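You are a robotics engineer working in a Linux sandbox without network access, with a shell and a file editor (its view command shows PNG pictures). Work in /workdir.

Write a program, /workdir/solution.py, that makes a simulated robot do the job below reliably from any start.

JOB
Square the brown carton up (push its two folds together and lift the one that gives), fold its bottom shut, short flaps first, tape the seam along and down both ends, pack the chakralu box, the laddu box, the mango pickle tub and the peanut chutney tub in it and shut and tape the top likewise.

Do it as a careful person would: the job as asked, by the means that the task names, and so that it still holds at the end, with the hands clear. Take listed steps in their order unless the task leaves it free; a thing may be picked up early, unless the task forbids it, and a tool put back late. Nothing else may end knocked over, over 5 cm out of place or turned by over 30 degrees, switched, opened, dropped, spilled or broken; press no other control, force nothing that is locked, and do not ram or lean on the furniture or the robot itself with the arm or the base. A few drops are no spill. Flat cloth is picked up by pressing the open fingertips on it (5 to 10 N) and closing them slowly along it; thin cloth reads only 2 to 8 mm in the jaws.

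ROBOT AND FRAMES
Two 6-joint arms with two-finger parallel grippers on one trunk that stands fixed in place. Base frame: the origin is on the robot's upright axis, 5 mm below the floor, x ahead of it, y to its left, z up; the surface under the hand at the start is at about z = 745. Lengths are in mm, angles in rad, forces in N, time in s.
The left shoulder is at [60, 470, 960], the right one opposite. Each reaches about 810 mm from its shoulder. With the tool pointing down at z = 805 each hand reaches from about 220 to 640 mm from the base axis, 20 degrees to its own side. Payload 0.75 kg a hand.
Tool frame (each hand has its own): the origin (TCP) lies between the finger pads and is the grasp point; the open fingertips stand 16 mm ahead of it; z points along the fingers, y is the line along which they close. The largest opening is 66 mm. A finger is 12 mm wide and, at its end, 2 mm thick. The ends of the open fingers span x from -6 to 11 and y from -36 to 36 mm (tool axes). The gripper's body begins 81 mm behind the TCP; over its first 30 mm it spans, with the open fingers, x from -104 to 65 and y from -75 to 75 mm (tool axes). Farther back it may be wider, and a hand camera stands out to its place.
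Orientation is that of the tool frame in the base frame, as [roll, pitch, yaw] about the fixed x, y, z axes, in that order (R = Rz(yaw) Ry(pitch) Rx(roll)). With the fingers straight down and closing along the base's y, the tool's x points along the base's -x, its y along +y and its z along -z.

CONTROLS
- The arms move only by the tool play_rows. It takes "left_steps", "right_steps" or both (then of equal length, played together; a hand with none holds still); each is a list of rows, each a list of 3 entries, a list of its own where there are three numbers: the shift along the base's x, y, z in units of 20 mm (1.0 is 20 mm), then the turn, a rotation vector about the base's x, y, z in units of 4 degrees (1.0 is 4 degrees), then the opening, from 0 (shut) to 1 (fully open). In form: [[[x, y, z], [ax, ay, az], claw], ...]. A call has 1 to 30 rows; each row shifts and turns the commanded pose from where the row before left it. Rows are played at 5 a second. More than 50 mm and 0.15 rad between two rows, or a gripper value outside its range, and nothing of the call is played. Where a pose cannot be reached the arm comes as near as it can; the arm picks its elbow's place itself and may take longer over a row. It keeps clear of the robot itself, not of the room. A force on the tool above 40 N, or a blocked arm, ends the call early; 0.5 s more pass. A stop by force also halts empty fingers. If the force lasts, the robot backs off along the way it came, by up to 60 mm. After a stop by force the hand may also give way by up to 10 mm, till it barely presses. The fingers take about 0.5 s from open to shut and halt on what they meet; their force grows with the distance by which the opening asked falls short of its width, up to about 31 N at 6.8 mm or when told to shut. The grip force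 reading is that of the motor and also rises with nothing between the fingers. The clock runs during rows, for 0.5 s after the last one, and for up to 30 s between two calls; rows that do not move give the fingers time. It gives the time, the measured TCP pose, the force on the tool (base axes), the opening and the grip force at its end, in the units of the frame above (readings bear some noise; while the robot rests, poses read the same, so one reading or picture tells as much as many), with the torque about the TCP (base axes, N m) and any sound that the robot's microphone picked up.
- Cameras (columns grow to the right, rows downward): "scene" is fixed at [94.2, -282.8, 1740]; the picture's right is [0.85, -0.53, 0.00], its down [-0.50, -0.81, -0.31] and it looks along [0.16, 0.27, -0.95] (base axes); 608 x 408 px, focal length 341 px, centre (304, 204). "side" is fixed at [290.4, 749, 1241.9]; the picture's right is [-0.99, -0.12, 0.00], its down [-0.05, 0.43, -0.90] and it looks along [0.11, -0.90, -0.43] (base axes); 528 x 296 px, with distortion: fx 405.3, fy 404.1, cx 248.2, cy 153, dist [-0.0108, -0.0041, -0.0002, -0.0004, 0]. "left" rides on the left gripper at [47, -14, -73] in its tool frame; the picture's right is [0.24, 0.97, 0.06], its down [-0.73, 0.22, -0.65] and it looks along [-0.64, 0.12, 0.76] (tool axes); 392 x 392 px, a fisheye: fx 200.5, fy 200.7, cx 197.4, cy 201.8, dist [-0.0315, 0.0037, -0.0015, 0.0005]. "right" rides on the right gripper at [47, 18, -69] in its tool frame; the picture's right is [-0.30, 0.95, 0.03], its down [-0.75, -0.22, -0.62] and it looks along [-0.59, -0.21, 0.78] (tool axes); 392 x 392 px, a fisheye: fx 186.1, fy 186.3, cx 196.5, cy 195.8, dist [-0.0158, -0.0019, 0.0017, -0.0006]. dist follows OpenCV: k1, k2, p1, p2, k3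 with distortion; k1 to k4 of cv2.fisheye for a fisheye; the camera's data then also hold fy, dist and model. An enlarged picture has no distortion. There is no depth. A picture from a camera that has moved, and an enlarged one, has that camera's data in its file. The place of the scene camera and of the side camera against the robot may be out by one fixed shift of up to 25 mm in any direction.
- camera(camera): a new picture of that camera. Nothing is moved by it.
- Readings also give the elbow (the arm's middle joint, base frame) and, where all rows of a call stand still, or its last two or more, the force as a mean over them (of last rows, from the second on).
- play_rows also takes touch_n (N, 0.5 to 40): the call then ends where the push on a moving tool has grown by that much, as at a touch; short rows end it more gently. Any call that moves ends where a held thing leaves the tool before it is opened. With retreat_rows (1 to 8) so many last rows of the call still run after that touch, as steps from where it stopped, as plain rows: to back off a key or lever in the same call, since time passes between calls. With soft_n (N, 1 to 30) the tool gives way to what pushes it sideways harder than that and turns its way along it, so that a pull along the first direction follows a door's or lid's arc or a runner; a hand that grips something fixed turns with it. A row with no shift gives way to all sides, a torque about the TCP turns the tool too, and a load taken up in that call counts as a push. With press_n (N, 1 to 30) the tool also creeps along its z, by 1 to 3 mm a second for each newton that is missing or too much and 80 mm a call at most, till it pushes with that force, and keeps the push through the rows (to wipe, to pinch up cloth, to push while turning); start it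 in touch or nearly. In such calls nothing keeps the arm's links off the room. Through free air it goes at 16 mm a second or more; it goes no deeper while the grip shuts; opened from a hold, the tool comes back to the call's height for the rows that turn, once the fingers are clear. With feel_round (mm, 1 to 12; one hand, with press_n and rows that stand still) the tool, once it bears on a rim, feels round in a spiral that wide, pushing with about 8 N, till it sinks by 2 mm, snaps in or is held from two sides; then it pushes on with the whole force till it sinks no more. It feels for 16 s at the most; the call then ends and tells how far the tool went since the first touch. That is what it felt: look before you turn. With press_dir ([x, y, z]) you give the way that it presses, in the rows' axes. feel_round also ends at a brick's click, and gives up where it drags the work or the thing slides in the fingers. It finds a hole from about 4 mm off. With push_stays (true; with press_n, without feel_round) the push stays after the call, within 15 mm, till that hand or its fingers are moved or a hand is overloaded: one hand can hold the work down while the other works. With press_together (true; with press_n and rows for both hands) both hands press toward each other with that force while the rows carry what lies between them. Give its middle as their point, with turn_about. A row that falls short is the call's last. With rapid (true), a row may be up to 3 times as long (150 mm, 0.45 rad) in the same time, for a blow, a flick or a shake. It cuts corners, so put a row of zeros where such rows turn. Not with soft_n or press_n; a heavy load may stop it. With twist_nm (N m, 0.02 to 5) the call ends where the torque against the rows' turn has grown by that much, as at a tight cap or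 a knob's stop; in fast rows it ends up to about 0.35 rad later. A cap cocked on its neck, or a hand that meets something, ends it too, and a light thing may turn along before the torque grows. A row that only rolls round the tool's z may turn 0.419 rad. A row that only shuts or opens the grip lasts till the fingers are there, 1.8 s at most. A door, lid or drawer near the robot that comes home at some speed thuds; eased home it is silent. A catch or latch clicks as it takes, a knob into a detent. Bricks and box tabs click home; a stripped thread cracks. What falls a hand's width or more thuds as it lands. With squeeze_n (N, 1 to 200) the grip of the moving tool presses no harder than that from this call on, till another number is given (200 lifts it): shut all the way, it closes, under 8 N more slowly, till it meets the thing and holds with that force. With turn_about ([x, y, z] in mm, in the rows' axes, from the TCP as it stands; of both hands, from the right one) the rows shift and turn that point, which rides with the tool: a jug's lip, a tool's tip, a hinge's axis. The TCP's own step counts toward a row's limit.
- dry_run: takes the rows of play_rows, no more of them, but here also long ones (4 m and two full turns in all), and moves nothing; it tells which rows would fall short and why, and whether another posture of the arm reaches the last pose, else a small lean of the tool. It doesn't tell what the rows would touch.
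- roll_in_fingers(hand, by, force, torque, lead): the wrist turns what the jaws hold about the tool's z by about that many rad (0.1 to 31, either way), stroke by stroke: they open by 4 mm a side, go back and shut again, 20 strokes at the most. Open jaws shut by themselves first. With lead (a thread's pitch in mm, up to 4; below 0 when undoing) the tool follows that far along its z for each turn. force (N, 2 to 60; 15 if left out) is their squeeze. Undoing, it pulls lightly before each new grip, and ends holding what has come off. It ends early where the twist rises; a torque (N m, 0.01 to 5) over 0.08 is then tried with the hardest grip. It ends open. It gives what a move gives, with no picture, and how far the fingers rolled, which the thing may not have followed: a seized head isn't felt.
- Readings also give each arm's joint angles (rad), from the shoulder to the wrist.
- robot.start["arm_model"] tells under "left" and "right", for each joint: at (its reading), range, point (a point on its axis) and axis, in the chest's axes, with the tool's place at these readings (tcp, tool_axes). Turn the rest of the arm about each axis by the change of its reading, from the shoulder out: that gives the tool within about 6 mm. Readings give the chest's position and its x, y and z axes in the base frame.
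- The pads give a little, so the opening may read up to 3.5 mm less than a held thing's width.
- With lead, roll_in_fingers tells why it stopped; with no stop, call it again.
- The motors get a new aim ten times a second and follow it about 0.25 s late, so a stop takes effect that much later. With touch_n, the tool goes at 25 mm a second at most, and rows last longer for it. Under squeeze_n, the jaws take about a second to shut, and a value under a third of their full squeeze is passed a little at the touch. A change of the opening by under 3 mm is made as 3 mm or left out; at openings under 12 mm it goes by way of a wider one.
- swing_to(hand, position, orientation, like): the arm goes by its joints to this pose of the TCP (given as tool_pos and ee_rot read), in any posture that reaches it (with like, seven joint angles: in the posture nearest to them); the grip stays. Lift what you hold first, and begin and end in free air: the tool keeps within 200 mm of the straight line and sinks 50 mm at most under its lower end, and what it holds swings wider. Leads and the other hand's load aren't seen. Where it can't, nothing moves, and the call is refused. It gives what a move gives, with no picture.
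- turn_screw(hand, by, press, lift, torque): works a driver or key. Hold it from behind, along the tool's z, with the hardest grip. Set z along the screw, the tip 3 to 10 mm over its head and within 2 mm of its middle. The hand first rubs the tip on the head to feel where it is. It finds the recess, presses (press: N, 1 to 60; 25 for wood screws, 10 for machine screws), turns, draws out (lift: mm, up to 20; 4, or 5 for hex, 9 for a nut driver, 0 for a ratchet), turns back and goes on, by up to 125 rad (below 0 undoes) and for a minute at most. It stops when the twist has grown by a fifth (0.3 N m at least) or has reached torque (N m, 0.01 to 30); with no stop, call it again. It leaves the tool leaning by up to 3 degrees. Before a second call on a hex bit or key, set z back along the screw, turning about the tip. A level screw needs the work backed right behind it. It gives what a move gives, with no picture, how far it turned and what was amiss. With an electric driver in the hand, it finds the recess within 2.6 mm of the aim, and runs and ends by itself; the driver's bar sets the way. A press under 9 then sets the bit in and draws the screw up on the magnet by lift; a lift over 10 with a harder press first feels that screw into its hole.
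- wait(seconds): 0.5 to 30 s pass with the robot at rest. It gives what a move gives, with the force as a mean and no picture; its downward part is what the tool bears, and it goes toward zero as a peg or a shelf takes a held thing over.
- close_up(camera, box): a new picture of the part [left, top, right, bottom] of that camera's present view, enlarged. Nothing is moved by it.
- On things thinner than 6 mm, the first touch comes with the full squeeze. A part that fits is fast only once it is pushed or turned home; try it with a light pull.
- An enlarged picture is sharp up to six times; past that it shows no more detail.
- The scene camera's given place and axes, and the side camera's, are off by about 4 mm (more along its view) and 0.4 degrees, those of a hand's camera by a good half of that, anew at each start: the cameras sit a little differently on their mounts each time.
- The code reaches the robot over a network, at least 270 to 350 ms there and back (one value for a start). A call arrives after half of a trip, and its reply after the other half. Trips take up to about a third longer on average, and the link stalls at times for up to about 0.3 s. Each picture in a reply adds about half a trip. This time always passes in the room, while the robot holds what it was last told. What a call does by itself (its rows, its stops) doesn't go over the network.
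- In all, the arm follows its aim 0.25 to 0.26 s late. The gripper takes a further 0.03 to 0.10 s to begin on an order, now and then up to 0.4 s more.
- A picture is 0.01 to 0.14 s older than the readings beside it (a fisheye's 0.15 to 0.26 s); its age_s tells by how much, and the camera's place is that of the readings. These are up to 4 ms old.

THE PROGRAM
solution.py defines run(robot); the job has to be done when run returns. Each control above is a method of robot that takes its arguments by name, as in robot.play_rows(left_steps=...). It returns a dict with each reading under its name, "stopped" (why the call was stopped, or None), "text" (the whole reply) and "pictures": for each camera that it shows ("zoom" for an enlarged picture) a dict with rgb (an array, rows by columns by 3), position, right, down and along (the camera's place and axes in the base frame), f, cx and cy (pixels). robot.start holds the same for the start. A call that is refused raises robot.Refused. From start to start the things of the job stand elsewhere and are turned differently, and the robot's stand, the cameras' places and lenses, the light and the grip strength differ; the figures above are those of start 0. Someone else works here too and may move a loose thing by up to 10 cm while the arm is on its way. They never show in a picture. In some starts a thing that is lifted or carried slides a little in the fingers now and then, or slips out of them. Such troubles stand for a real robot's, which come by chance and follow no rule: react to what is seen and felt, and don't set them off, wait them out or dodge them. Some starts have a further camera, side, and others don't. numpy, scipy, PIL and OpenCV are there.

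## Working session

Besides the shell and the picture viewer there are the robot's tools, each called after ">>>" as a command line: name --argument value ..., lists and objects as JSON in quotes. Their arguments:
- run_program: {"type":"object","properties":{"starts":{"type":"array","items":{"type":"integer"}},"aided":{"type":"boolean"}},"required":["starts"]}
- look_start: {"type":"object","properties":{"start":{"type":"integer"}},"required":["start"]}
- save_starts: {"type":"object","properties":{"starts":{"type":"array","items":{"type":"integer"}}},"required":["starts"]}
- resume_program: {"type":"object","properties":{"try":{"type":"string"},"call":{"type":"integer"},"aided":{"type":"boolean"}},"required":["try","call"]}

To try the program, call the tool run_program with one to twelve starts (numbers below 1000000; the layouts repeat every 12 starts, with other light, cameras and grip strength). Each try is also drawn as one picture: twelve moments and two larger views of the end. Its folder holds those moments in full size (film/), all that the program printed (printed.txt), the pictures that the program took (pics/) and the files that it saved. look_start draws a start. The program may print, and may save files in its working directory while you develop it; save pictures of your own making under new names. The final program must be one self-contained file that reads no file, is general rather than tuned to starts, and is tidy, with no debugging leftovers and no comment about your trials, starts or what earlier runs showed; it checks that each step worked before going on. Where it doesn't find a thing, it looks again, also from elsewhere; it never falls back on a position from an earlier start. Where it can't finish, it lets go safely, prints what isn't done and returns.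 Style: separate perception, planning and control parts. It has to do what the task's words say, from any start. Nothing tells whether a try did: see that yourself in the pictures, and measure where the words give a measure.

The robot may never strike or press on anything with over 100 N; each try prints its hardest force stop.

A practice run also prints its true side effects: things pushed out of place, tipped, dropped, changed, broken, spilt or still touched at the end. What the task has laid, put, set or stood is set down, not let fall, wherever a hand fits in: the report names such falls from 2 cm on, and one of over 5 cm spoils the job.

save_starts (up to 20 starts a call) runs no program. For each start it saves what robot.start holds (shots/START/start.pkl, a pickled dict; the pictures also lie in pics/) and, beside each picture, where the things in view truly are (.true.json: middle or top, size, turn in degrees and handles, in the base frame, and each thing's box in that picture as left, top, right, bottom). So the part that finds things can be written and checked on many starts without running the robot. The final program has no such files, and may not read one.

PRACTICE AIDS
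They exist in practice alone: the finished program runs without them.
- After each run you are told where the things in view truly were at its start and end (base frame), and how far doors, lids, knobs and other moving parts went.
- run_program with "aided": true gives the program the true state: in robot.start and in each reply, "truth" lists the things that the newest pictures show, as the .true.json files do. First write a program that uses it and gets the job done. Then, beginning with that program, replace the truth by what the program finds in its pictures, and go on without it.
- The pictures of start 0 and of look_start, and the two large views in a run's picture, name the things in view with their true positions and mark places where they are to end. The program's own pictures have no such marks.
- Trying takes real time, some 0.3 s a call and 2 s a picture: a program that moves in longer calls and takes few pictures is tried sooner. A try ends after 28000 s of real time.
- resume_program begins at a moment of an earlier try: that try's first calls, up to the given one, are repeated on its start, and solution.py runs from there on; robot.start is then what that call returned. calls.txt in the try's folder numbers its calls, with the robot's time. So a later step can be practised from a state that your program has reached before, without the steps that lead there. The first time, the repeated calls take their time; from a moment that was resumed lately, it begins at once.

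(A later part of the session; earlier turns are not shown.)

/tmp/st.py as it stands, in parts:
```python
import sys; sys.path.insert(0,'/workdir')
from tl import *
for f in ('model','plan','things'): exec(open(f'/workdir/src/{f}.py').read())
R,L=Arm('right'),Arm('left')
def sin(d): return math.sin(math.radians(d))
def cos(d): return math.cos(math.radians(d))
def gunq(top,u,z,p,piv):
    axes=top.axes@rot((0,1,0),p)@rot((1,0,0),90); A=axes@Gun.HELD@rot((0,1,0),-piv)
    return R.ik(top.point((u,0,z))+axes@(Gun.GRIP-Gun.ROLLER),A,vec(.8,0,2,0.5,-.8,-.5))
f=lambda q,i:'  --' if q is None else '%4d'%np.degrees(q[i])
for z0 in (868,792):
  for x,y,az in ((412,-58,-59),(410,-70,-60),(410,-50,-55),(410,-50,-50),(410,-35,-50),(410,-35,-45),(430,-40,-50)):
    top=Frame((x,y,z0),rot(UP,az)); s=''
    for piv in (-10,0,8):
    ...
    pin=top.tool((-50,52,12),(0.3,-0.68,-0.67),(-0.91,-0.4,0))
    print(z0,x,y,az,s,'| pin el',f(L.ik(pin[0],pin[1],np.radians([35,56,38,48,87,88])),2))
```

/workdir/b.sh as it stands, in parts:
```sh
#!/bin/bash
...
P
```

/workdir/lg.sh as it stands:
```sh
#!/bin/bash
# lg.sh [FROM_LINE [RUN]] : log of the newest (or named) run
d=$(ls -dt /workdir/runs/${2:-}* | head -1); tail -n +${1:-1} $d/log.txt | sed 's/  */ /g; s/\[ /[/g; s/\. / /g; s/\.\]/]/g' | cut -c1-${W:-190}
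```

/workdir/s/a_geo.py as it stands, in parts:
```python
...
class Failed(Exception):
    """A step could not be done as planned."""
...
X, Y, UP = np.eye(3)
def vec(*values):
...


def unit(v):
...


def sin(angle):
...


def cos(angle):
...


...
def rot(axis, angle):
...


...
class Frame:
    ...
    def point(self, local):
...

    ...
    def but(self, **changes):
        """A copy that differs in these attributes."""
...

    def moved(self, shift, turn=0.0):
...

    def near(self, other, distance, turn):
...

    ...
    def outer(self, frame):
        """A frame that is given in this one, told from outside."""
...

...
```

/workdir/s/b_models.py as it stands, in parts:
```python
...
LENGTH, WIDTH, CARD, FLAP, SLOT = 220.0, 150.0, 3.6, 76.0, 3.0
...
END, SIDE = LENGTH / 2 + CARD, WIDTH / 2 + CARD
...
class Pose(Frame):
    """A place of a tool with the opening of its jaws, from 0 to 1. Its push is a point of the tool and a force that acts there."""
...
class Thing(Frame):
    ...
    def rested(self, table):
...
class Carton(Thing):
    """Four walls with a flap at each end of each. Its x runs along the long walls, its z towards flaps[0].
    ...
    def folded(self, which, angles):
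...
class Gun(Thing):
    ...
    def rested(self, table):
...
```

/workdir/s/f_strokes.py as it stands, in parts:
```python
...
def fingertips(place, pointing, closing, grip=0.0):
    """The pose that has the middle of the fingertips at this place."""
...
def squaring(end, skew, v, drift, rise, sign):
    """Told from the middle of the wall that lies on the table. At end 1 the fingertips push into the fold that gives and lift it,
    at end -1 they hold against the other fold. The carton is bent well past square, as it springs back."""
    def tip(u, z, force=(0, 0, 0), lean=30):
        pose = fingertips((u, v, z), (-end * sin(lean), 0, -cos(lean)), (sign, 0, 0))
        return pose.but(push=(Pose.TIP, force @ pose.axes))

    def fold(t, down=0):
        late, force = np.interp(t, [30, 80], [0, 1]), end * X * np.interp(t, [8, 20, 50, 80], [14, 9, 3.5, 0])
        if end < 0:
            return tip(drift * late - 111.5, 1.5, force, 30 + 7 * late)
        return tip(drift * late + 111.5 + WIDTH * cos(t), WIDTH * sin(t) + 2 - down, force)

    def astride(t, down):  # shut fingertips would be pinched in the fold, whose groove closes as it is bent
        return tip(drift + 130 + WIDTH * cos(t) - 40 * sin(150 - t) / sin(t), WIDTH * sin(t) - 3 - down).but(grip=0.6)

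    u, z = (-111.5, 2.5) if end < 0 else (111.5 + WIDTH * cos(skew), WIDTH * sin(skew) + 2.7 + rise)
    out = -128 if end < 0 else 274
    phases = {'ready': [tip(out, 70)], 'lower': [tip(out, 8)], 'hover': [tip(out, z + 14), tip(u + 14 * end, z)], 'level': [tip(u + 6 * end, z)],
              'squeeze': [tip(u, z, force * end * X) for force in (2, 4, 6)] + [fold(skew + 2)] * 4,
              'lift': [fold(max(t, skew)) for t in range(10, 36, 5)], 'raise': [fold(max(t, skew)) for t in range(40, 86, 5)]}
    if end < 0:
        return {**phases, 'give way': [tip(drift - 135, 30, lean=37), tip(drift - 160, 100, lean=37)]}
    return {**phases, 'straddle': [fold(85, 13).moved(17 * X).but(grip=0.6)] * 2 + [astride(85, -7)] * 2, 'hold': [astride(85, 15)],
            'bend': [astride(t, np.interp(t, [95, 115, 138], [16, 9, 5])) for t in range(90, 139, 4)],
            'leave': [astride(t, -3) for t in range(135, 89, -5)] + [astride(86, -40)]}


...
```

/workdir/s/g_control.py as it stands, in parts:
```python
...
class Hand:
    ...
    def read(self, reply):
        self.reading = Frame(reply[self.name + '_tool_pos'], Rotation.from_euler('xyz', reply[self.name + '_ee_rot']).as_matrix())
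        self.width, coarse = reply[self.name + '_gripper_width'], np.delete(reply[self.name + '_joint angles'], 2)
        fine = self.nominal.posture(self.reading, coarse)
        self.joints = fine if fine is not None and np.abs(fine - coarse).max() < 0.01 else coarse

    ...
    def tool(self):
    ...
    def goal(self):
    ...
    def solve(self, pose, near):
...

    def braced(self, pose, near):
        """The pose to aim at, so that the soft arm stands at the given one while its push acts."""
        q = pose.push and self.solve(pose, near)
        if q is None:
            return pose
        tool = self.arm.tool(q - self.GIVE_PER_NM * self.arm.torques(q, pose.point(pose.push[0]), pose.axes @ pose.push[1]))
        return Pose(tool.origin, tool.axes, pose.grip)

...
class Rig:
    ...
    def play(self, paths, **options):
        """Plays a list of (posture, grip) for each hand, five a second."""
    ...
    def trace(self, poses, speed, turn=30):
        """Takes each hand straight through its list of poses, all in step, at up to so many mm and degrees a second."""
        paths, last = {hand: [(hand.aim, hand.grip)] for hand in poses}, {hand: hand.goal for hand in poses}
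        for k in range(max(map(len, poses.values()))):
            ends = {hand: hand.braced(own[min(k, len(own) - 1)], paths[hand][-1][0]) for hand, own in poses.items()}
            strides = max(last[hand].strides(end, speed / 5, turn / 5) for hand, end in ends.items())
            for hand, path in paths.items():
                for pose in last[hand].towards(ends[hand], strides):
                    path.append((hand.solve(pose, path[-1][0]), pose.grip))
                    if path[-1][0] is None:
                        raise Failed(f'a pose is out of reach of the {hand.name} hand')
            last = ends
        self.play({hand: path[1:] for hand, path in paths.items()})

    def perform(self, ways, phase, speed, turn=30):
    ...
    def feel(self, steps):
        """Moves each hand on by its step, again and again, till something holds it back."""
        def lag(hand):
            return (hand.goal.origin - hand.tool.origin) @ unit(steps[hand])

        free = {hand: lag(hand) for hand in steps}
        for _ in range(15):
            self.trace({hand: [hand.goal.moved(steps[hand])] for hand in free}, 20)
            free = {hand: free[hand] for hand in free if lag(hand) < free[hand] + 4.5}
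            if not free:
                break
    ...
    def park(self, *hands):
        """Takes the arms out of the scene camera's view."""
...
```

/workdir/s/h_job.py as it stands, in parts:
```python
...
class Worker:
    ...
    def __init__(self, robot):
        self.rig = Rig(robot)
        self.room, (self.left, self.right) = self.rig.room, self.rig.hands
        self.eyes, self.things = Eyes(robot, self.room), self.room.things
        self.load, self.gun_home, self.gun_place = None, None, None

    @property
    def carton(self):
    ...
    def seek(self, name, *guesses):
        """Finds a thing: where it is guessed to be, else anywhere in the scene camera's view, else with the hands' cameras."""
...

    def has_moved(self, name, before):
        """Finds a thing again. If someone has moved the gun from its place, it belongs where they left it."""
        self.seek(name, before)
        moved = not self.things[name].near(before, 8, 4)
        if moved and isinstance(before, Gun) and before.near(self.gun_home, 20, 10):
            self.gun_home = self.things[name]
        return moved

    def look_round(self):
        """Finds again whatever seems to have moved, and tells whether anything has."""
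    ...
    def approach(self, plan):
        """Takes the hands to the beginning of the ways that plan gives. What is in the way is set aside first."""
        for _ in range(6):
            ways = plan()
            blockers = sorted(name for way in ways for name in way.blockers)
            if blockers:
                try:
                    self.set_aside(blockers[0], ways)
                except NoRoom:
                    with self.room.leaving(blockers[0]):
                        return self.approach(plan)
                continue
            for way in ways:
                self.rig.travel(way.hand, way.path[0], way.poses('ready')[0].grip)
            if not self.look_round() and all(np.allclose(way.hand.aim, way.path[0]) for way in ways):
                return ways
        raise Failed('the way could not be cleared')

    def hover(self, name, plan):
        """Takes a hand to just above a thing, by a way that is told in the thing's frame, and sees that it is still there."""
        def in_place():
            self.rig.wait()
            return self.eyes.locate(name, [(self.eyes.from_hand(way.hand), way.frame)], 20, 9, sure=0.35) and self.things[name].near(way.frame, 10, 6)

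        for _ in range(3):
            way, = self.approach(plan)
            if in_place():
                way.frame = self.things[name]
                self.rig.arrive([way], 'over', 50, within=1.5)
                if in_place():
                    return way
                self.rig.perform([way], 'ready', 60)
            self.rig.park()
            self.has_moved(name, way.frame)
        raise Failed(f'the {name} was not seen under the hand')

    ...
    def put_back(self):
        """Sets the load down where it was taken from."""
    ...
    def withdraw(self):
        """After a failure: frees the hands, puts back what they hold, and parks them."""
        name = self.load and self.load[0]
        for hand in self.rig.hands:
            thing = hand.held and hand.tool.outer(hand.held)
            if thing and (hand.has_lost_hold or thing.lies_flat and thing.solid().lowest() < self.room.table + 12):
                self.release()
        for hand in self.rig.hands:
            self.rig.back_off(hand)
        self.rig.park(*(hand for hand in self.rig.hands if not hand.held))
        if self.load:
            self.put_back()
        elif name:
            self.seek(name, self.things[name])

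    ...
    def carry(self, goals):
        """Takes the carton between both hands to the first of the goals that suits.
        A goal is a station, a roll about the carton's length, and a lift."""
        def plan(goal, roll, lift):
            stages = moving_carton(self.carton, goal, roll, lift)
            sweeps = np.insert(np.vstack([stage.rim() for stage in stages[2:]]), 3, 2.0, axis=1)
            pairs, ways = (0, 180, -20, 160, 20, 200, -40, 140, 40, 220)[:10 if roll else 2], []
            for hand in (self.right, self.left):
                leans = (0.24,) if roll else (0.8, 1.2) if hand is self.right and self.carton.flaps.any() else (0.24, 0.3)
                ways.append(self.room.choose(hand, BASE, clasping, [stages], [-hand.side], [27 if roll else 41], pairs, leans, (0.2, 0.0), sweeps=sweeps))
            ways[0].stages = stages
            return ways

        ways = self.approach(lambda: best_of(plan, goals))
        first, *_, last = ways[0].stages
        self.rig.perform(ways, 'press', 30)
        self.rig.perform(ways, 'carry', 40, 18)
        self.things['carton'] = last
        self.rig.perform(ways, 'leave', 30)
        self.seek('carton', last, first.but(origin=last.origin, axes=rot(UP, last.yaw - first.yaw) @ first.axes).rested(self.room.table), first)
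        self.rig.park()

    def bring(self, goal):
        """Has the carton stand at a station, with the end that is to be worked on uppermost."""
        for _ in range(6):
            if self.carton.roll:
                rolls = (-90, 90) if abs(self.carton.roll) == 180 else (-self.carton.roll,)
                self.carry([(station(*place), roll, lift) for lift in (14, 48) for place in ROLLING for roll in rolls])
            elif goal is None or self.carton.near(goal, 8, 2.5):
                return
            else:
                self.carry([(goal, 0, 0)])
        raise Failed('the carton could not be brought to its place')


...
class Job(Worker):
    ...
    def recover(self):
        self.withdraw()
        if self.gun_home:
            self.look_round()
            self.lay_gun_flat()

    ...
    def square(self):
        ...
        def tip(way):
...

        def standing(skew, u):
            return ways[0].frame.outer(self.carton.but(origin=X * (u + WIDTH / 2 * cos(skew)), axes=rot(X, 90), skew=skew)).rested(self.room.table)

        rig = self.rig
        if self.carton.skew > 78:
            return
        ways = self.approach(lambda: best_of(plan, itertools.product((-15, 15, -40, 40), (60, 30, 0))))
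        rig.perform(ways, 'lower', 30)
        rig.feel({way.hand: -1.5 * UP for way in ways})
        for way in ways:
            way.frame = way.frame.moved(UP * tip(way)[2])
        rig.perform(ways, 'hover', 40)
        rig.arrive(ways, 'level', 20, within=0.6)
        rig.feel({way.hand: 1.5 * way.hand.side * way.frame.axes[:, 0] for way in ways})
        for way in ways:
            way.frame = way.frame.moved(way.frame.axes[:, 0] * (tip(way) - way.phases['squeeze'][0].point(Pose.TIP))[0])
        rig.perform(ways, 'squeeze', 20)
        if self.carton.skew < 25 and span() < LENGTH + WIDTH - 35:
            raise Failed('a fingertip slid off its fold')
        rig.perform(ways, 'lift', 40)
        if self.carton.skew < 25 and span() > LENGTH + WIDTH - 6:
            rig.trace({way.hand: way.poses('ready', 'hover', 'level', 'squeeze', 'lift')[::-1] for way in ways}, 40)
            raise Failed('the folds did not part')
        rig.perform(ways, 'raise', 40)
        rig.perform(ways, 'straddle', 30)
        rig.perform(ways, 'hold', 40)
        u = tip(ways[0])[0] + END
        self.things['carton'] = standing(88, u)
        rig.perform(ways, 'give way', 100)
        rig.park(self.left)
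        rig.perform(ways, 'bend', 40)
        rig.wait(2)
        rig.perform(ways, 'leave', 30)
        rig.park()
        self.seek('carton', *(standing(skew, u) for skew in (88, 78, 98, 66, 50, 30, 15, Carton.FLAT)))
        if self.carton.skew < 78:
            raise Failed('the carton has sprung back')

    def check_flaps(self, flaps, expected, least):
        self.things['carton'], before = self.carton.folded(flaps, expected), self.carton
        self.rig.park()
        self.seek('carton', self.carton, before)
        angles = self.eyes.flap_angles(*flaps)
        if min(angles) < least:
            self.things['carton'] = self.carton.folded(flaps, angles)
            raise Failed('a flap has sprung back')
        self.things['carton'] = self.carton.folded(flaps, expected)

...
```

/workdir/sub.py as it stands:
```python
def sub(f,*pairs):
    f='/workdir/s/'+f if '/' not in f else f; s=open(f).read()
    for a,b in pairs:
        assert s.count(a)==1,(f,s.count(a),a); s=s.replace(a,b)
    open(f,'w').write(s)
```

```bash
cd /workdir && W=175 ./lg.sh 0 091_start37 | sed -n '/== pack the mango/,/== pack the pea/p' | grep -v "press\|leave" | head -24; W=175 ./lg.sh 0 091_start37 | sed -n '/^#880/,/== pack the pea/p' | grep "see carton" | cut -c1-90
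```

```text
#651 == pack the mango pickle tub t 1773.5 wall 1717 cpu 43
#659 carry r [1.9 -10.9 -5.3] F16 w66 l [8.7 10.1 -1.1] F23 w66 | c [415 -81 788] -93 0 tip 0 sk 90 [1, 0, 1, -2]
#661 see carton [414.5 -77 789.7] -93.4 roll 0 skew 90 | err [0.4 2.9 1.4] 0.1 roll 0 tip -0 skew 90 [[1, 0, 1, -2], [90, 90, -1, 90]] [139, 194] r40
#671 carry r [3.8 -9.5 -3.9] F15 w66 l [11.4 11.1 -0.4] F21 w66 | c [420 -80 788] -94 0 tip -0 sk 90 [1, 0, 1, -2]
#673 see carton [417.5 -76.4 789.7] -93.0 roll 0 skew 90 | err [0.5 3.1 1.4] 0.1 roll 0 tip -0 skew 90 [[1, 0, 1, -2], [90, 90, -1, 90]] [144, 194] r40
#683 carry r [3.2 -8.4 -4.4] F14 w66 l [12.6 12.5 -0.8] F18 w66 | c [421 -78 788] -94 0 tip -0 sk 90 [1, 0, 1, -2]
#685 see carton [414.8 -75.2 789.7] -93.6 roll 0 skew 91 | err [-0.8 3.4 1.4] -0.8 roll 0 tip 0 skew 90 [[1, 0, 1, -2], [90, 90, -1, 90]] [144, 194] r40
#695 carry r [3.3 -10.9 -2.6] F15 w66 l [12.9 10.1 0 ] F17 w66 | c [420 -81 788] -94 0 tip -0 sk 90 [1, 0, 1, -2]
#697 see carton [416.2 -77 789.7] -93.0 roll 0 skew 90 | err [0.3 3.1 1.4] 0.0 roll 0 tip 0 skew 90 [[1, 0, 1, -2], [90, 90, -1, 90]] [142, 194] r40
#707 carry r [2.5 -9.7 -3.6] F15 w66 l [12.1 11.3 -0.3] F21 w66 | c [420 -80 788] -94 0 tip -0 sk 90 [1, 0, 1, -1]
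#709 see carton [416.7 -76.5 789.7] -92.7 roll 0 skew 90 | err [0.2 3 1.4] 0.0 roll 0 tip 0 skew 90 [[1, 0, 1, -1], [90, 90, -1, 90]] [141, 194] r40
#720 carry r [2 -10.3 -3.6] F16 w66 l [12.3 10.2 -0 ] F23 w66 | c [420 -81 788] -93 0 tip 0 sk 90 [1, 0, 1, -1]
#722 see carton [415.7 -76.6 789.7] -94.2 roll 0 skew 91 | err [-1.2 3.2 1.4] -1.1 roll 0 tip -0 skew 90 [[1, 0, 1, -1], [90, 90, -1, 90]] [141, 194] r40
#726 !! Trying to pack the mango pickle tub: the carton could not be brought to its place.
#737 carry r [3.7 -9.7 -6.1] F13 w66 l [13.3 11.6 -0.3] F14 w66 | c [421 -80 788] -94 0 tip -0 sk 90 [1, 0, 1, -1]
#739 see carton [416.6 -76.2 789.7] -92.9 roll 0 skew 90 | err [0.3 3.1 1.4] -0.0 roll 0 tip 0 skew 90 [[1, 0, 1, -1], [90, 90, -1, 90]] [143, 194] r40
#749 carry r [2.8 -10.1 -4.5] F15 w66 l [12.4 10.7 -1.2] F21 w66 | c [420 -80 788] -94 0 tip 0 sk 90 [1, 0, 1, -1]
#751 see carton [415.1 -76.5 789.7] -94.1 roll 0 skew 91 | err [-1.2 3.3 1.4] -1.0 roll 0 tip -0 skew 90 [[1, 0, 1, -1], [90, 90, -1, 90]] [145, 194] r40
#761 carry r [4.8 -9.9 -5.2] F14 w66 l [14.7 11.5 -0.2] F17 w66 | c [421 -80 788] -94 0 tip -0 sk 90 [1, 0, 1, -1]
#763 see carton [416 -76.4 789.7] -93.1 roll 0 skew 90 | err [0.5 3 1.4] 0.0 roll 0 tip -0 skew 90 [[1, 0, 1, -1], [90, 90, -1, 90]] [144, 194] r40
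#773 carry r [2 -9.5 -2 ] F15 w66 l [10.9 11.5 -0.3] F19 w66 | c [417 -79 788] -94 0 tip -0 sk 90 [1, 0, 1, -1]
#775 see carton [415.2 -77.2 789.7] -92.9 roll 0 skew 90 | err [0.4 3 1.4] 0.1 roll 0 tip 0 skew 90 [[1, 0, 1, -1], [90, 90, -1, 90]] [145, 194] r40
#786 carry r [3.8 -11 -2.5] F14 w66 l [10.7 10.1 0.2] F21 w66 | c [419 -80 788] -93 0 tip -0 sk 90 [1, 0, 1, -1]
#788 see carton [415.6 -77.3 789.7] -93.6 roll 0 skew 90 | err [0.4 3.1 1.4] 0.0 roll 0 tip 0 skew 90 [[1, 0, 1, -1], [90, 90, -1, 90]] [145, 195] r40
#908 see carton [412.8 -76.1 789.7] -92.7 roll 0 skew 90 [140, 193] r40
```

```bash
cd /workdir && cat > q2.py <<'E'
from sub import sub
sub('f_strokes.py',
("""        pose = fingertips((u, v, z), (-end * sin(lean), 0, -cos(lean)), (sign, 0, 0))
        return pose.but(push=(Pose.TIP, force @ pose.axes))
""","""        if end < 0:
            pose = fingertips((u, v, z), (sin(lean), 0, -cos(lean)), sign * X)
        else:  # across the fold, as the fingertips' thin side would be pinched in it
            pose = fingertips((u - 1.7 + 8.5 * cos(lean), v, z + 0.25 - 8.5 * sin(lean)), (-sin(lean), 0, -cos(lean)), -Y)
        return pose.but(push=(Pose.TIP, force @ pose.axes))
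"""),
("""        return tip(drift * late + 111.5 + WIDTH * cos(t), WIDTH * sin(t) + 2 - down, force)

    def astride(t, down):  # shut fingertips would be pinched in the fold, whose groove closes as it is bent
        return tip(drift + 130 + WIDTH * cos(t) - 40 * sin(150 - t) / sin(t), WIDTH * sin(t) - 3 - down).but(grip=0.6)
""","""        return tip(drift * late + 111.5 + WIDTH * cos(t), WIDTH * sin(t) + 2 - down, force, np.interp(t, [100, 135], [30, 18]))
"""),
("tip(drift * late - 111.5, 1.5, force","tip(drift * late - 111.5, 2, force"),
("(-111.5, 2.5) if end < 0 else (111.5 + WIDTH * cos(skew), WIDTH * sin(skew) + 2.7 + rise)","(-111.5, 3.2) if end < 0 else (111.5 + WIDTH * cos(skew), WIDTH * sin(skew) + 3 + rise)"),
("'hover': [tip(out, z + 14), tip(u + 14 * end, z)], 'level': [tip(u + 6 * end, z)]","'hover': [tip(out, z + 14)], 'level': [tip(u + 14 * end, z), tip(u + 6 * end, z)]"),
("'lower': [tip(out, 8)]","'lower': [tip(out, 10 + 2 * end)]"),
("""    return {**phases, 'straddle': [fold(85, 13).moved(17 * X).but(grip=0.6)] * 2 + [astride(85, -7)] * 2, 'hold': [astride(85, 15)],
            'bend': [astride(t, np.interp(t, [95, 115, 138], [16, 9, 5])) for t in range(90, 139, 4)],
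            'leave': [astride(t, -3) for t in range(135, 89, -5)] + [astride(86, -40)]}
""","""    return {**phases, 'hold': [fold(85, 14)], 'bend': [fold(t, np.interp(t, [95, 115, 138], [14, 6, 4])) for t in range(90, 139, 4)],
            'leave': [fold(t, -3) for t in range(135, 89, -5)] + [fold(86, -40)]}
"""))
sub('g_control.py',
("""        self.width, coarse = reply[self.name + '_gripper_width'], np.delete(reply[self.name + '_joint angles'], 2)
""","""        self.width, self.force = reply[self.name + '_gripper_width'], vec(*reply[self.name + '_ft_force'])
        coarse = np.delete(reply[self.name + '_joint angles'], 2)
"""),
("""        def lag(hand):
            return (hand.goal.origin - hand.tool.origin) @ unit(steps[hand])

        free = {hand: lag(hand) for hand in steps}
        for _ in range(15):
            self.trace({hand: [hand.goal.moved(steps[hand])] for hand in free}, 20)
            free = {hand: free[hand] for hand in free if lag(hand) < free[hand] + 4.5}
""","""        def lag_and_push(hand):
            return np.array([hand.goal.origin - hand.tool.origin, -hand.force]) @ unit(steps[hand])

        free = {hand: lag_and_push(hand) for hand in steps}
        for _ in range(15):
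            for hand in free:  # aimed directly, since over such short steps the joints' friction does not change sides
                hand.aim = hand.reach(hand.goal.moved(steps[hand]), hand.aim)
            self.play({hand: [(hand.aim, hand.grip)] for hand in free})
            free = {hand: free[hand] for hand in free if (lag_and_push(hand) < free[hand] + (4.5, 11)).all()}
"""),
("""                    path.append((hand.solve(pose, path[-1][0]), pose.grip))
                    if path[-1][0] is None:
                        raise Failed(f'a pose is out of reach of the {hand.name} hand')
""","""                    path.append((hand.reach(pose, path[-1][0]), pose.grip))
"""),
("""    def braced(self, pose, near):""","""    def reach(self, pose, near):
        q = self.solve(pose, near)
        if q is None:
            raise Failed(f'a pose is out of reach of the {self.name} hand')
        return q

    def braced(self, pose, near):"""))
sub('h_job.py',
("""        self.load, self.gun_home, self.gun_place = None, None, None
""","""        self.load, self.gun_home, self.gun_place, self.outcomes = None, None, None, []
"""),
("""    def has_moved(self, name, before):""","""    def find_carton(self):
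        \"\"\"Sees which of the outcomes the last handling of the carton has had.\"\"\"
        self.seek('carton', *self.outcomes or [self.carton])
        self.outcomes = []

    def has_moved(self, name, before):"""),
("""        self.rig.perform(ways, 'press', 30)
""","""        self.outcomes = [last, first.but(origin=last.origin, axes=rot(UP, last.yaw - first.yaw) @ first.axes).rested(self.room.table), first]
        self.rig.perform(ways, 'press', 30)
"""),
("""        self.seek('carton', last, first.but(origin=last.origin, axes=rot(UP, last.yaw - first.yaw) @ first.axes).rested(self.room.table), first)
""","""        self.find_carton()
"""),
("""        for _ in range(6):
            if self.carton.roll:""","""        aim = goal
        for moves in range(7):
            if self.carton.roll:"""),
("""self.carton.near(goal, 8, 2.5):
                return
            else:
                self.carry([(goal, 0, 0)])
""","""self.carton.near(goal, max(8, 5 + 2 * moves), 2.5):
                return
            else:
                self.carry([(aim, 0, 0), (goal, 0, 0)])
                aim = goal.moved(np.clip(aim.origin - self.carton.origin, -7, 7))  # the soft arms fall short
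"""),
("""        if self.gun_home:
            self.look_round()""","""        if self.gun_home:
            self.find_carton()
            self.look_round()"""),
("""        def standing(skew, u):
            return ways[0].frame.outer(self.carton.but(origin=X * (u + WIDTH / 2 * cos(skew)), axes=rot(X, 90), skew=skew)).rested(self.room.table)
""","""        def standing(skew):
            fold = ways[0].phases['raise'][-1].point(Pose.TIP)[0]
            return ways[0].frame.outer(self.carton.but(origin=X * (fold + END + WIDTH / 2 * cos(skew)), axes=rot(X, 90), skew=skew)).rested(self.room.table)
"""),
("""        rig.perform(ways, 'lower', 30)
        rig.feel(""","""        self.outcomes = [standing(skew) for skew in (88, 78, 98, 66, 54, 42, 30, 15, Carton.FLAT)]
        rig.perform(ways, 'lower', 30)
        rig.feel("""),
("""        rig.perform(ways, 'straddle', 30)
""",""),
("""        u = tip(ways[0])[0] + END
        self.things['carton'] = standing(88, u)
""","""        self.things['carton'] = standing(88)
"""),
("""        self.seek('carton', *(standing(skew, u) for skew in (88, 78, 98, 66, 50, 30, 15, Carton.FLAT)))
""","""        self.find_carton()
"""),
("""        self.things['carton'], before = self.carton.folded(flaps, expected), self.carton
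        self.rig.park()
        self.seek('carton', self.carton, before)
""","""        self.outcomes = [self.carton.folded(flaps, expected), self.carton]
        self.things['carton'] = self.outcomes[0]
        self.rig.park()
        self.find_carton()
"""),
("""        self.put_back()
        self.seek('carton', self.carton)
""","""        self.put_back()
        self.find_carton()
"""),
("""        self.rig.park()
        self.seek('carton', self.carton)
        self.seek(name""","""        self.rig.park()
        self.find_carton()
        self.seek(name"""))
E
python3 q2.py; cat fk.py | head -70; (time python3 fk.py 7) 2>&1 | tail -8 | cut -c1-200
```

```text
# kinematic stand-in for the whole job: python3 fk.py [-v] LAYOUT...
from nl import *
V='-v' in sys.argv
_hem=Way.hemmed; SEEN=[]
def hem(w,g):
    _hem(w,g); w.why=getattr(w,'why',{})|{k.split()[0]:round(float(x)) for k,x in g.items() if x<8}; SEEN.append(w); del SEEN[:-300]
Way.hemmed=hem
_ch=Room.choose
def ch(room,*a,**k):
    SEEN.clear()
    try: return _ch(room,*a,**k)
    except Failed as e: raise NoRoom(str(e)+str([(w.why,round(w.ease,2)) for w in sorted(SEEN,key=lambda w:-w.gap)[:1]]))
Room.choose=ch
_br=Hand.braced; Hand.braced=lambda h,p,n:_br(h,p,n) if h.held else p
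class Fake:
    class Refused(Exception): pass
    def __init__(s,i):
        s.start=pickle.load(open(f'/workdir/shots/{i}/start.pkl','rb')); s.r={k:v for k,v in s.start.items() if k!='pictures'}|dict(stopped=None,text=''); s.n=0; s.t=0
    def bind(s,job): s.job=job; s.h={h.name:h for h in job.rig.hands}; s.told={n:h.told for n,h in s.h.items()}; s.w={}
    def put(s,h,near=None):
        H=s.h[h]; old=np.delete(s.r[h+'_joint angles'],2); q=H.nominal.posture(s.told[h],old if near is None else near)
        if q is None or H.arm.margin(q)<0: print('   OUT OF REACH',h,s.told[h].origin); return
        s.r[h+'_joint angles']=np.insert(q,2,0)
    def done(s,t):
        for h,H in s.h.items():
            if np.abs(np.delete(s.r[h+'_joint angles'],2)-H.aim).max()>0.2: print('   POSTURE',h)
            T=H.nominal.tool(H.aim); s.r.update({h+'_tool_pos':T.origin,h+'_ee_rot':Rotation.from_matrix(T.axes).as_euler('xyz'),h+'_joint angles':np.insert(H.aim,2,0)})
        s.n+=1; s.t+=t+0.35; return dict(s.r,heard='rip '*5)
    def play_rows(s,**kw):
        for h in s.h:
            for d,w,g in kw.get(h+'_steps',[]):
                n=len(kw[h+'_steps']); assert n<=30 and np.linalg.norm(d)<=2.5 and np.linalg.norm(w)*4<=8.59
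                s.told[h]=Frame(s.told[h].origin+np.array(d)*20,from_rotvec(np.radians(w)*4)@s.told[h].axes); s.put(h)
                if g>0: s.w[h]=0
                elif 'squeeze_n' in kw: s.w[h]=21 if kw['squeeze_n']>100 else 53
                s.r[h+'_gripper_width']=max(66*g,s.w.get(h,0))
        return s.done(n/5+0.5)
    def swing_to(s,hand,position,orientation,like):
        s.told[hand]=Frame(position,Rotation.from_euler('xyz',orientation).as_matrix()); s.put(hand,np.delete(like,2)); return s.done(2)
    def wait(s,seconds): return s.done(seconds)
def world(i):
    T=truths(i); c=flat_truth(T); table=c.solid().lowest(); W={'carton':c}
    ex=json.load(open('/workdir/extra.json')).get(str(i),{}); T=ex|T
    for n,g in {'tape gun':Gun(BASE.origin,BASE.axes),**GOODS}.items():
        t=T[n.replace('tape','red tape')]; W[n]=g.moved(t['centre'],t['yaw']).rested(table)
    t=T['carton leaflet']; l=Leaflet(t['centre'],rot(UP,t['yaw'])); W['leaflet']=l.moved(-l.axes[:,1]*81).rested(table)
    return W,table
def setup(i):
    r=Fake(i); job=Job(r); r.bind(job); W,table=world(i); E=job.eyes
    def find(name,*g):
        if name=='carton' and job.todo[0][0].startswith('find'): g=[W[name]]
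        job.things[name]=g[0]; return True
    def locate(name,tries,reach,span,**k): job.things[name]=W[name] if reach>200 else tries[0][1]; return True
    E.find=find; E.locate=locate; E.overhead=E.around=E.from_hand=lambda *a:None; E.moved_things=lambda:[]; E.flap_angles=lambda *f:[80]*len(f); E.taped=lambda *a:True; E.held_gun=lambda h:h.held
    import nl; nl.calibrate=lambda c,s,shots:((c,np.zeros(6),list(shots)),np.ones((1,2)))
    job.rig.feel=lambda steps:job.rig.trace({h:[h.goal.moved(4.5*s)] for h,s in steps.items()},20)
    job.TRIES=1
    return r,job
def short(n): return n.split()[0]
if __name__=='__main__':
  for i in [int(a) for a in sys.argv[1:] if a.isdigit()]:
    r,job=setup(i); t0=time.time(); print('== layout',i); ap=job.approach; sa=job.shift; bad=[]
    def approach(plan):
        t=time.time(); ways=ap(plan); m=min(w.merit for w in ways)
        if V or m<9 or time.time()-t>15: print('  ',job.todo[0][0],list(ways[0].phases)[1:3],*['%s %s ease %.2f'%(w.hand.name[0],w.why or '',w.ease) for w in ways],job.carton.origin[:2].round(),round(job.carton.yaw),job.carton.roll,'%.0fs'%(time.time()-t))
        return ways
    def shift(n,g):
        a=job.things[n]; sa(n,g); print('   shifted',n,a.origin[:2].round(),job.things[n].origin[:2].round(),round(job.things[n].yaw-a.yaw),'for',job.todo[0][0])
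    job.approach=approach; job.shift=shift
    while job.todo and job.attempt(*job.todo[0]): job.todo.pop(0)
== layout 7
   shifted chakralu box [352. 273.] [397. 351.] 0 for square the carton up
    calls 575 robot time 1975 cpu 12

real	0m12.665s
user	0m12.749s
sys	0m0.052s
```

```bash
cd /workdir && grep "==" runs/091_start45/log.txt | head -4; ./b.sh short 091_start45 $(grep "== square" runs/091_start45/log.txt | sed 's/#\([0-9]*\).*/\1/')
```

```text
#0 == find the carton and calibrate the arms t 0.0 wall 0 cpu 1
#119 == find the other things t 250.8 wall 207 cpu 10
#131 == square the carton up t 250.8 wall 278 cpu 24
#930 == let go t 2292.8 wall 1800 cpu 154
2056 lines
```

>>> resume_program --try "091_start45" --call 131 --aided true

```text
start 45: the program ran to its end; ended at 396 s after 56 calls; force stops 0; side effects: none; picture: runs/092_start45/film.png
truly, at the start (base frame, mm): chakralu box middle [312.0, 256.0, 755.0], turned 34.0 degrees; brown carton inside top [293.0, 57.0, 813.0], turned -89.0 degrees; laddu box middle [430.0, 250.0, 754.0], turned 27.0 degrees; mango pickle tub middle [353.0, -395.0, 754.0], turned -113.0 degrees; peanut chutney tub middle [242.0, -296.0, 754.0], turned -69.0 degrees; brown carton back wall middle [341.0, -92.0, 746.0], turned to 178.0 degrees (shut 90.0, open 0.0); brown carton right wall middle [342.0, -127.0, 739.0], turned to 2.0 degrees (shut 90.0, open 0.0); brown carton back bottom flap middle [252.0, -94.0, 746.0], turned to 0.0 degrees (shut 90.0, open 0.0); brown carton left wall middle [336.0, 93.0, 743.0], turned to 2.0 degrees (shut 90.0, open 0.0); brown carton back top flap middle [430.0, -90.0, 746.0], turned to 0.0 degrees (shut 90.0, open 0.0); brown carton right bottom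 flap middle [257.0, -129.0, 739.0], turned to -0.0 degrees (shut 90.0, open 0.0); brown carton right top flap middle [427.0, -125.0, 739.0], turned to -0.0 degrees (shut 90.0, open 0.0); brown carton left bottom flap middle [252.0, 91.0, 743.0], turned to 0.0 degrees (shut 90.0, open 0.0); brown carton left top flap middle [421.0, 95.0, 743.0], turned to 0.0 degrees (shut 90.0, open 0.0); brown carton front bottom flap middle [248.0, 56.0, 737.0], turned to 0.0 degrees (shut 90.0, open 0.0); brown carton front top flap middle [426.0, 60.0, 737.0], turned to 0.0 degrees (shut 90.0, open 0.0)
truly, at the end (base frame, mm): brown carton middle [342.0, 5.0, 737.0], turned -89.0 degrees; chakralu box middle [374.0, 360.0, 755.0], turned 33.0 degrees; brown carton inside top [298.0, 4.0, 813.0], turned -89.0 degrees; laddu box middle [430.0, 250.0, 754.0], turned 27.0 degrees; mango pickle tub middle [353.0, -395.0, 754.0], turned -113.0 degrees; peanut chutney tub middle [242.0, -296.0, 754.0], turned -69.0 degrees
truly, parts that move: brown carton back wall turns from 90 (shut) to 0 (open) degrees: 178 at the start, 45 to 178 on the way, 92 at the end; brown carton right wall turns from 90 (shut) to 0 (open) degrees: 2 at the start, 2 to 135 on the way, 88 at the end; brown carton back bottom flap turns from 90 (shut) to 0 (open) degrees: 0 at the start, 0 to 0 on the way, 0 at the end; brown carton left wall turns from 90 (shut) to 0 (open) degrees: 2 at the start, 2 to 135 on the way, 88 at the end; brown carton back top flap turns from 90 (shut) to 0 (open) degrees: 0 at the start, 0 to 0 on the way, 0 at the end; brown carton right bottom flap turns from 90 (shut) to 0 (open) degrees: -0 at the start, -0 to -0 on the way, -0 at the end; brown carton right top flap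 turns from 90 (shut) to 0 (open) degrees: -0 at the start, -0 to -0 on the way, -0 at the end; brown carton left bottom flap turns from 90 (shut) to 0 (open) degrees: 0 at the start, 0 to 0 on the way, 0 at the end
```

```bash
cd /workdir && W=150 ./lg.sh 0 092 | sed -n '/lower.*hover/,$p' | sed 's/\[0, 0, 0, 0\]//'; python3 tc.py 176 188 092 | cut -c1-200
```

```text
#152 at ['lower', 'hover', 'level'] l 0.35 r 0.35
#153 lower l [1.9 0.2 0.4] F8 w0 r [-0.5 -1.6 -0.8] F9 w0 | c [339 -17 741] -89 90 tip -0 sk 2 
#161 feel l [-0.2 -0.2 -8.9] F29 r [1.2 -0.2 -3.9] F28
#162 hover l [1.3 -0.1 -0.2] F11 w0 r [0.3 -1.3 -0.2] F11 w0 | c [339 -17 741] -89 90 tip -0 sk 2 
#163 level l [0.6 1.3 -0.2] F8 w0 r [0.5 -0.6 -0.8] F9 w0 | c [339 -17 741] -89 90 tip -0 sk 2 
#175 feel l [0.3 -8.4 -0.5] F23 r [2.4 9.5 -1.3] F19
#176 squeeze l [0.1 3.4 2.4] F30 w0 r [-0.4 3 1.5] F29 w0 | c [342 -18 745] -89 90 tip -0 sk 5 
#177 lift l [1.2 3 0.5] F17 w0 r [-3.4 2.1 7.4] F10 w0 | c [343 -10 786] -88 90 tip -0 sk 39 
#178 raise l [-1.3 0.5 -1.3] F8 w0 r [2.3 -1 1.4] F11 w0 | c [340 -11 813] -88 90 tip 0 sk 85 
#179 hold r [-2.6 -0.2 15.5] F27 w0 | c [341 -8 813] -88 90 tip 0 sk 87 
#180 give way l [-0.7 -0.8 -1.8] F10 w0 | c [341 -7 813] -88 90 tip -0 sk 88 
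#182 bend r [-1.9 2.2 11.8] F18 w0 | c [342 58 791] -88 90 tip 0 sk 135 
#185 leave r [0.9 -2.8 2.7] F7 w0 | c [342 2 813] -89 90 tip -0 sk 88 
#187 see carton [349.1 4.6 815.7] -88.5 roll 90 skew 88 [202, 204] r40
#187 == fold the bottom's short flaps t 395.7 wall 99 cpu 2
#187 == end t 395.7 wall 99
176 play_ l 11 [36, 29, 124, 76, 26, -28] [331, 173, 756] F30 w0 r 11 [30, 26, 126, 65, 31, -121] [328, -207, 764] F29 w0 | c [342, -18, 745] -89 90 sk 5 
177 play_ l 12 [36, 30, 124, 77, 26, -28] [331, 166, 754] F17 w0 r 12 [33, 14, 123, 47, 38, -96] [328, -187, 843] F10 w0 | c [343, -10, 786] -88 90 sk 39 
178 play_ l 15 [41, 34, 119, 90, 28, -36] [330, 116, 751] F8 w0 r 15 [41, 11, 113, 34, 44, -74] [325, -140, 898] F11 w0 | c [340, -11, 813] -88 90 sk 85 
179 play_ l 0 [40, 34, 119, 91, 28, -36] [332, 117, 751] F13 w0 r 2 [41, 11, 114, 35, 43, -75] [326, -135, 898] F27 w0 | c [341, -8, 813] -88 90 sk 87 
180 play_ l 6 [34, 14, 126, 65, 34, -12] [326, 164, 849] F10 w0 r 0 [41, 11, 114, 36, 42, -76] [325, -133, 898] F21 w0 | c [341, -7, 813] -88 90 sk 88 
181 play_ l 21 [-30, -50, 140, 0, 80, 0] [184, 541, 1001] F8 w0 | c [342, -7, 813] -88 90 sk 87 
182 play_ r 26 [56, 33, 82, 11, 52, -42] [330, -12, 858] F18 w0 | c [342, 58, 791] -88 90 sk 135 
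183 wait r 0 [56, 34, 82, 11, 53, -42] [330, -12, 858] F17 w0 | c [342, 58, 791] -88 90 sk 135 
184 play_ r 19 [49, 19, 101, 24, 46, -59] [326, -78, 896] F13 w0 | c [341, 24, 811] -89 90 sk 105 
185 play_ r 18 [41, 7, 109, 29, 50, -68] [324, -137, 939] F7 w0 | c [342, 2, 813] -89 90 sk 88 
186 play_ r 23 [-31, -50, 140, 0, 80, -1] [182, -542, 1001] F7 w0 
```

```bash
cd /workdir && cat tg2.py st.py; W=200 ./lg.sh 0 091_start36 | grep -A14 "^#59[0-4] " | grep -v "^--" | head -22; python3 tg2.py 091_start36 586 600 | cut -c1-200
```

```text
import sys,pickle,glob,numpy as np
run,a,b=sys.argv[1],int(sys.argv[2]),int(sys.argv[3])
f=open(glob.glob(f'runs/{run}*')[0]+'/calls.pkl','rb')
while True:
    try: n,name,kw,d=pickle.load(f)
    except EOFError: break
    if a<=n<=b:
        g=[t for t in d.get('truth',[]) if 'gun' in t['name']]
        print(n,name,len(kw.get('right_steps',[])),d.get('t'),d.get('right_tool_pos'),d.get('right_gripper_width'),[(np.round(t['centre']).tolist(),t['yaw'],t.get('tilt'),np.round(t['handles'][0]).tolist()) for t in g], d.get('stopped') or '', [l for l in d['text'].split('\n') if 'heard' in l])
# offline: load the newest state of a run and rebuild the Eyes' views for given calls
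from nl import *
import nl, io
class U(pickle.Unpickler):
    def persistent_load(s,k): return None if k=='robot' else getattr(nl,k,None)
def state(run,call=None):
    ns=sorted(int(f.split('_')[-1][:-4]) for f in glob.glob(run+'/state_*.pkl')); n=max(x for x in ns if call is None or x<=call)
    return U(open(f'{run}/state_{n}.pkl','rb')).load()
def R(n): return glob.glob(f'/workdir/runs/{n}*')[0]
def seen(run,job,call):
    n,cam,p,last,T=next(x for x in pictures(run) if x[0]==call)
    for h in job.rig.hands: h.read(last)
    v=View(dict(p,rgb=np.array(Image.open(p['file']).convert('RGB'))),job.eyes.greys[cam])
    if cam=='scene': return nudged(v,job.eyes.offsets).but(balls=job.eyes.arms()),T
    h=job.rig.hands[cam=='right']; c=h.calibration.camera(h.joints)
    return v.but(origin=c.origin,axes=c.axes,balls=job.eyes.arms()),T
#594 play_rows heard: thud | stopped in row 14 (right hand): the held thing left the tool; the commanded pose is now the measured one
#594 !! Trying to tape the bottom: stopped in row 14 (right hand): the held thing left the tool; the commanded pose is now the measured one.
#602 see tape gun NOT FOUND [13, 183] r40
#603 see tape [508 -516.7 775.7] 108.7 | err [0 1.3 2.7] -0.3 tilt 174 [115, 168] r150
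#604 moved_things ['peanut chutney tub']
#605 see peanut [396.2 -436.1 766.2] -58.0 | err [0.2 1.9 1.2] 0.0 tilt 0 [48, 49] r40
#607 moved_things ['tape gun']
#608 see tape gun NOT FOUND [56, 137] r40
#609 see tape [496.6 -523.6 775.7] 104.6 | err [-1.4 1.4 2.7] -1.4 tilt 174 [90, 138] r150
#609 !! Trying to tape the bottom: the right hand has no room or reach for laying the gun down.
#615 moved_things ['tape gun']
#616 see tape gun NOT FOUND [78, 166] r40
#617 see tape [487.4 -529.2 775.7] 101.5 | err [-1.6 1.8 3.7] -0.5 tilt 176 [106, 168] r150
#617 !! Trying to tape the bottom: the right hand has no room or reach for laying the gun down.
#622 moved_things ['tape gun']
#623 see tape gun NOT FOUND [82, 171] r40
586 play_rows 3 1623.8 [380.9, -509.9, 766.3] 21.6 [([433.0, -526.0, 774.0], -25.0, 0, [340.0, -503.0, 774.0])]  []
587 wait 0 1625.1 [380.9, -509.9, 766.3] 21.6 [([433.0, -526.0, 774.0], -25.0, 0, [340.0, -503.0, 774.0])]  []
588 play_rows 14 1628.7 [390.5, -509.5, 835.3] 21.6 [([428.0, -519.0, 815.0], -25.0, 45, [344.0, -495.0, 851.0])]  []
589 play_rows 14 1632.3 [390.0, -510.9, 909.9] 21.6 [([414.0, -529.0, 875.0], -26.0, 90, [343.0, -494.0, 928.0])]  []
590 play_rows 23 1639.2 [499.1, -513.1, 1238.9] 21.6 [([522.0, -527.0, 1269.0], -15.0, 85, [481.0, -522.0, 1183.0])]  []
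591 play_rows 23 1644.6 [281.8, -657.5, 1534.8] 21.6 [([265.0, -669.0, 1567.0], -171.0, 89, [314.0, -660.0, 1486.0])]  []
592 play_rows 23 1650.0 [519.3, -567.8, 1429.3] 21.6 [([520.0, -619.0, 1447.0], -85.0, 87, [510.0, -531.0, 1412.0])]  []
593 play_rows 23 1655.5 [537.6, -408.5, 1353.7] 21.6 [([568.0, -447.0, 1342.0], -41.0, 92, [503.0, -389.0, 1380.0])]  []
594 play_rows 20 1659.6 [605.1, -400.7, 1055.5] 0.0 [([514.0, -513.0, 773.0], 109.0, 177, [529.0, -607.0, 770.0])] stopped in row 14 (right hand): the held thing left the tool; the commanded pose is n
595 play_rows 3 1661.0 [604.8, -400.6, 1055.5] 46.4 [([513.0, -515.0, 772.0], 109.0, 176, [528.0, -609.0, 766.0])]  []
596 play_rows 3 1662.4 [604.8, -400.6, 1055.5] 46.4 [([513.0, -515.0, 772.0], 109.0, 176, [528.0, -609.0, 766.0])]  []
597 play_rows 0 1663.4 [604.8, -400.6, 1055.5] 46.4 [([512.0, -516.0, 772.0], 109.0, 176, [527.0, -610.0, 766.0])]  []
598 swing_to 0 1664.4 [604.8, -400.6, 1055.5] 46.4 [([511.0, -516.0, 773.0], 109.0, 174, [525.0, -610.0, 766.0])]  []
599 play_rows 1 1665.5 [604.8, -400.6, 1055.5] 46.4 [([511.0, -516.0, 772.0], 109.0, 176, [526.0, -610.0, 766.0])]  []
600 swing_to 0 1666.5 [604.7, -400.6, 1053.9] 46.4 [([512.0, -516.0, 772.0], 109.0, 176, [527.0, -610.0, 766.0])]  []
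```

```bash
cd /workdir && W=170 ./lg.sh 0 091_start37 | grep -A14 "^#1100 " | head -12; python3 tg2.py 091_start37 1096 1106 | cut -c1-200;  W=170 ./lg.sh 0 091_start41 | grep -A14 "^#924 " | head -12; python3 tg2.py 091_start41 919 930 | cut -c1-200; grep -c "left the\|slid" runs/091_*/log.txt
```

```text
#1100 play_rows heard: thud | stopped in row 16 (right hand): the held thing left the tool; the commanded pose is now the measured one
#1100 !! Trying to tape the top: stopped in row 16 (right hand): the held thing left the tool; the commanded pose is now the measured one.
#1108 see tape gun NOT FOUND [14, 189] r40
#1109 see tape [722.8 -532.5 787 ] 117.7 [142, 179] r150
#1110 !! Trying to tape the top: the right hand has no room or reach for laying the gun down.
#1115 !! Trying to tape the top: the right hand has no room or reach for laying the gun down.
#1120 !! Trying to tape the top: the right hand has no room or reach for laying the gun down.
#1125 !! Trying to tape the top: the right hand has no room or reach for laying the gun down.
#1130 !! Trying to tape the top: the right hand has no room or reach for laying the gun down.
#1135 !! Trying to tape the top: the right hand has no room or reach for laying the gun down.
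#1135 == let go t 3162.8 wall 2990 cpu 97
#1139 !! Not done: tape the top; put the tape gun back.
1096 play_rows 14 3075.6 [541.7, -488.5, 902.0] 21.6 [([569.0, -503.0, 866.0], -13.0, 90, [491.0, -485.0, 918.0])]  []
1097 play_rows 26 3082.8 [548.7, -396.5, 1472.6] 21.6 [([574.0, -382.0, 1501.0], 42.0, 87, [537.0, -419.0, 1421.0])]  []
1098 play_rows 26 3088.9 [414.7, -506.8, 1550.8] 21.6 [([422.0, -529.0, 1585.0], -79.0, 85, [409.0, -470.0, 1512.0])]  []
1099 play_rows 26 3095.1 [632.2, -404.0, 1244.3] 21.6 [([659.0, -438.0, 1229.0], -52.0, 85, [608.0, -377.0, 1283.0])]  []
1100 play_rows 25 3099.6 [636.2, -408.3, 1020.0] 0.0 [([721.0, -535.0, 785.0], 118.0, 90, [764.0, -618.0, 768.0])] stopped in row 16 (right hand): the held thing left the tool; the commanded pose is n
1101 play_rows 3 3101.1 [635.2, -407.8, 1021.0] 46.6 [([721.0, -535.0, 785.0], 118.0, 90, [764.0, -618.0, 768.0])]  []
1102 play_rows 3 3102.6 [635.2, -407.8, 1021.0] 46.6 [([721.0, -535.0, 785.0], 118.0, 90, [764.0, -618.0, 768.0])]  []
1103 play_rows 0 3103.7 [635.2, -407.8, 1021.0] 46.6 [([721.0, -535.0, 785.0], 118.0, 90, [764.0, -618.0, 768.0])]  []
1104 swing_to 0 3104.8 [635.2, -407.8, 1021.0] 46.6 [([721.0, -535.0, 785.0], 118.0, 90, [764.0, -618.0, 768.0])]  []
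1105 play_rows 1 3105.9 [635.2, -407.8, 1021.0] 46.6 [([721.0, -535.0, 785.0], 118.0, 90, [764.0, -618.0, 768.0])]  []
1106 swing_to 0 3107.1 [636.2, -408.0, 1019.9] 46.6 [([721.0, -535.0, 785.0], 118.0, 90, [764.0, -618.0, 768.0])]  []
#924 play_rows the head leant on something, up to 4 N | heard: thud | stopped in row 23 (right hand): the held thing left the tool; the commanded pose is now the measured
#924 !! Trying to tape the bottom: stopped in row 23 (right hand): the held thing left the tool; the commanded pose is now the measured one.
#933 see tape gun NOT FOUND [0, 0] r40
#934 see tape gun NOT FOUND [0, 0] r150
#940 see tape gun NOT FOUND [6, 6] r260
#956 see tape [-246.8 -8.3 768.5] -85.0 [61, 69] r260
#957 !! Trying to tape the bottom: the right hand has no room or reach for laying the gun down.
#962 !! Trying to tape the bottom: the right hand has no room or reach for laying the gun down.
#962 == let go t 2703.1 wall 3057 cpu 139
#966 !! Not done: tape the bottom; turn the carton over; pack the chakralu box; pack the laddu box; pack the mango pickle tub; pack the peanut chutney tub; fold the top's
#966 == end t 2720.6 wall 3068
919 play_rows 0 2557.2 [305.9, -29.6, 1186.6] 22.1 [([323.0, -56.0, 1148.0], -47.0, 92, [295.0, -25.0, 1233.0])]  []
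920 play_rows 0 2561.2 [305.9, -29.6, 1186.6] 22.1 [([323.0, -56.0, 1148.0], -47.0, 92, [295.0, -25.0, 1233.0])]  []
921 play_rows 23 2568.8 [180.4, -218.7, 1567.4] 21.8 [([152.0, -183.0, 1580.0], 124.0, 88, [200.0, -254.0, 1539.0])]  []
922 play_rows 23 2574.3 [1.1, -181.0, 1518.8] 21.8 [([4.0, -181.0, 1568.0], 52.0, 84, [-4.0, -200.0, 1475.0])]  []
923 play_rows 23 2579.8 [-174.3, -256.9, 1523.2] 21.8 [([-163.0, -267.0, 1566.0], 93.0, 92, [-168.0, -262.0, 1471.0])]  []
924 play_rows 23 2585.7 [-62.5, -58.4, 1227.8] 0.0 [([-146.0, -116.0, 884.0], 157.0, 50, [-55.0, -142.0, 869.0])] stopped in row 23 (right hand): the held thing left the tool; the commanded pose is no
925 play_rows 3 2587.2 [-61.7, -58.0, 1230.9] 45.9 [([-146.0, -116.0, 884.0], 157.0, 50, [-55.0, -142.0, 869.0])]  []
926 play_rows 3 2588.6 [-61.7, -58.0, 1230.9] 45.9 [([-146.0, -116.0, 884.0], 157.0, 50, [-55.0, -142.0, 869.0])]  []
927 play_rows 0 2589.6 [-61.7, -58.0, 1230.9] 45.9 [([-146.0, -116.0, 884.0], 157.0, 50, [-55.0, -142.0, 869.0])]  []
928 swing_to 0 2590.6 [-61.7, -58.0, 1230.9] 45.9 [([-146.0, -116.0, 884.0], 157.0, 50, [-55.0, -142.0, 869.0])]  []
929 play_rows 1 2591.6 [-61.7, -58.0, 1230.9] 45.9 [([-146.0, -116.0, 884.0], 157.0, 50, [-55.0, -142.0, 869.0])]  []
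930 swing_to 0 2592.6 [-61.6, -57.0, 1229.4] 45.9 [([-146.0, -116.0, 884.0], 157.0, 50, [-55.0, -142.0, 869.0])]  []
runs/091_start36/log.txt:2
runs/091_start37/log.txt:6
runs/091_start38/log.txt:2
runs/091_start39/log.txt:0
runs/091_start40/log.txt:0
runs/091_start41/log.txt:2
runs/091_start42/log.txt:3
runs/091_start43/log.txt:0
runs/091_start44/log.txt:0
runs/091_start45/log.txt:0
runs/091_start46/log.txt:0
runs/091_start47/log.txt:0
```

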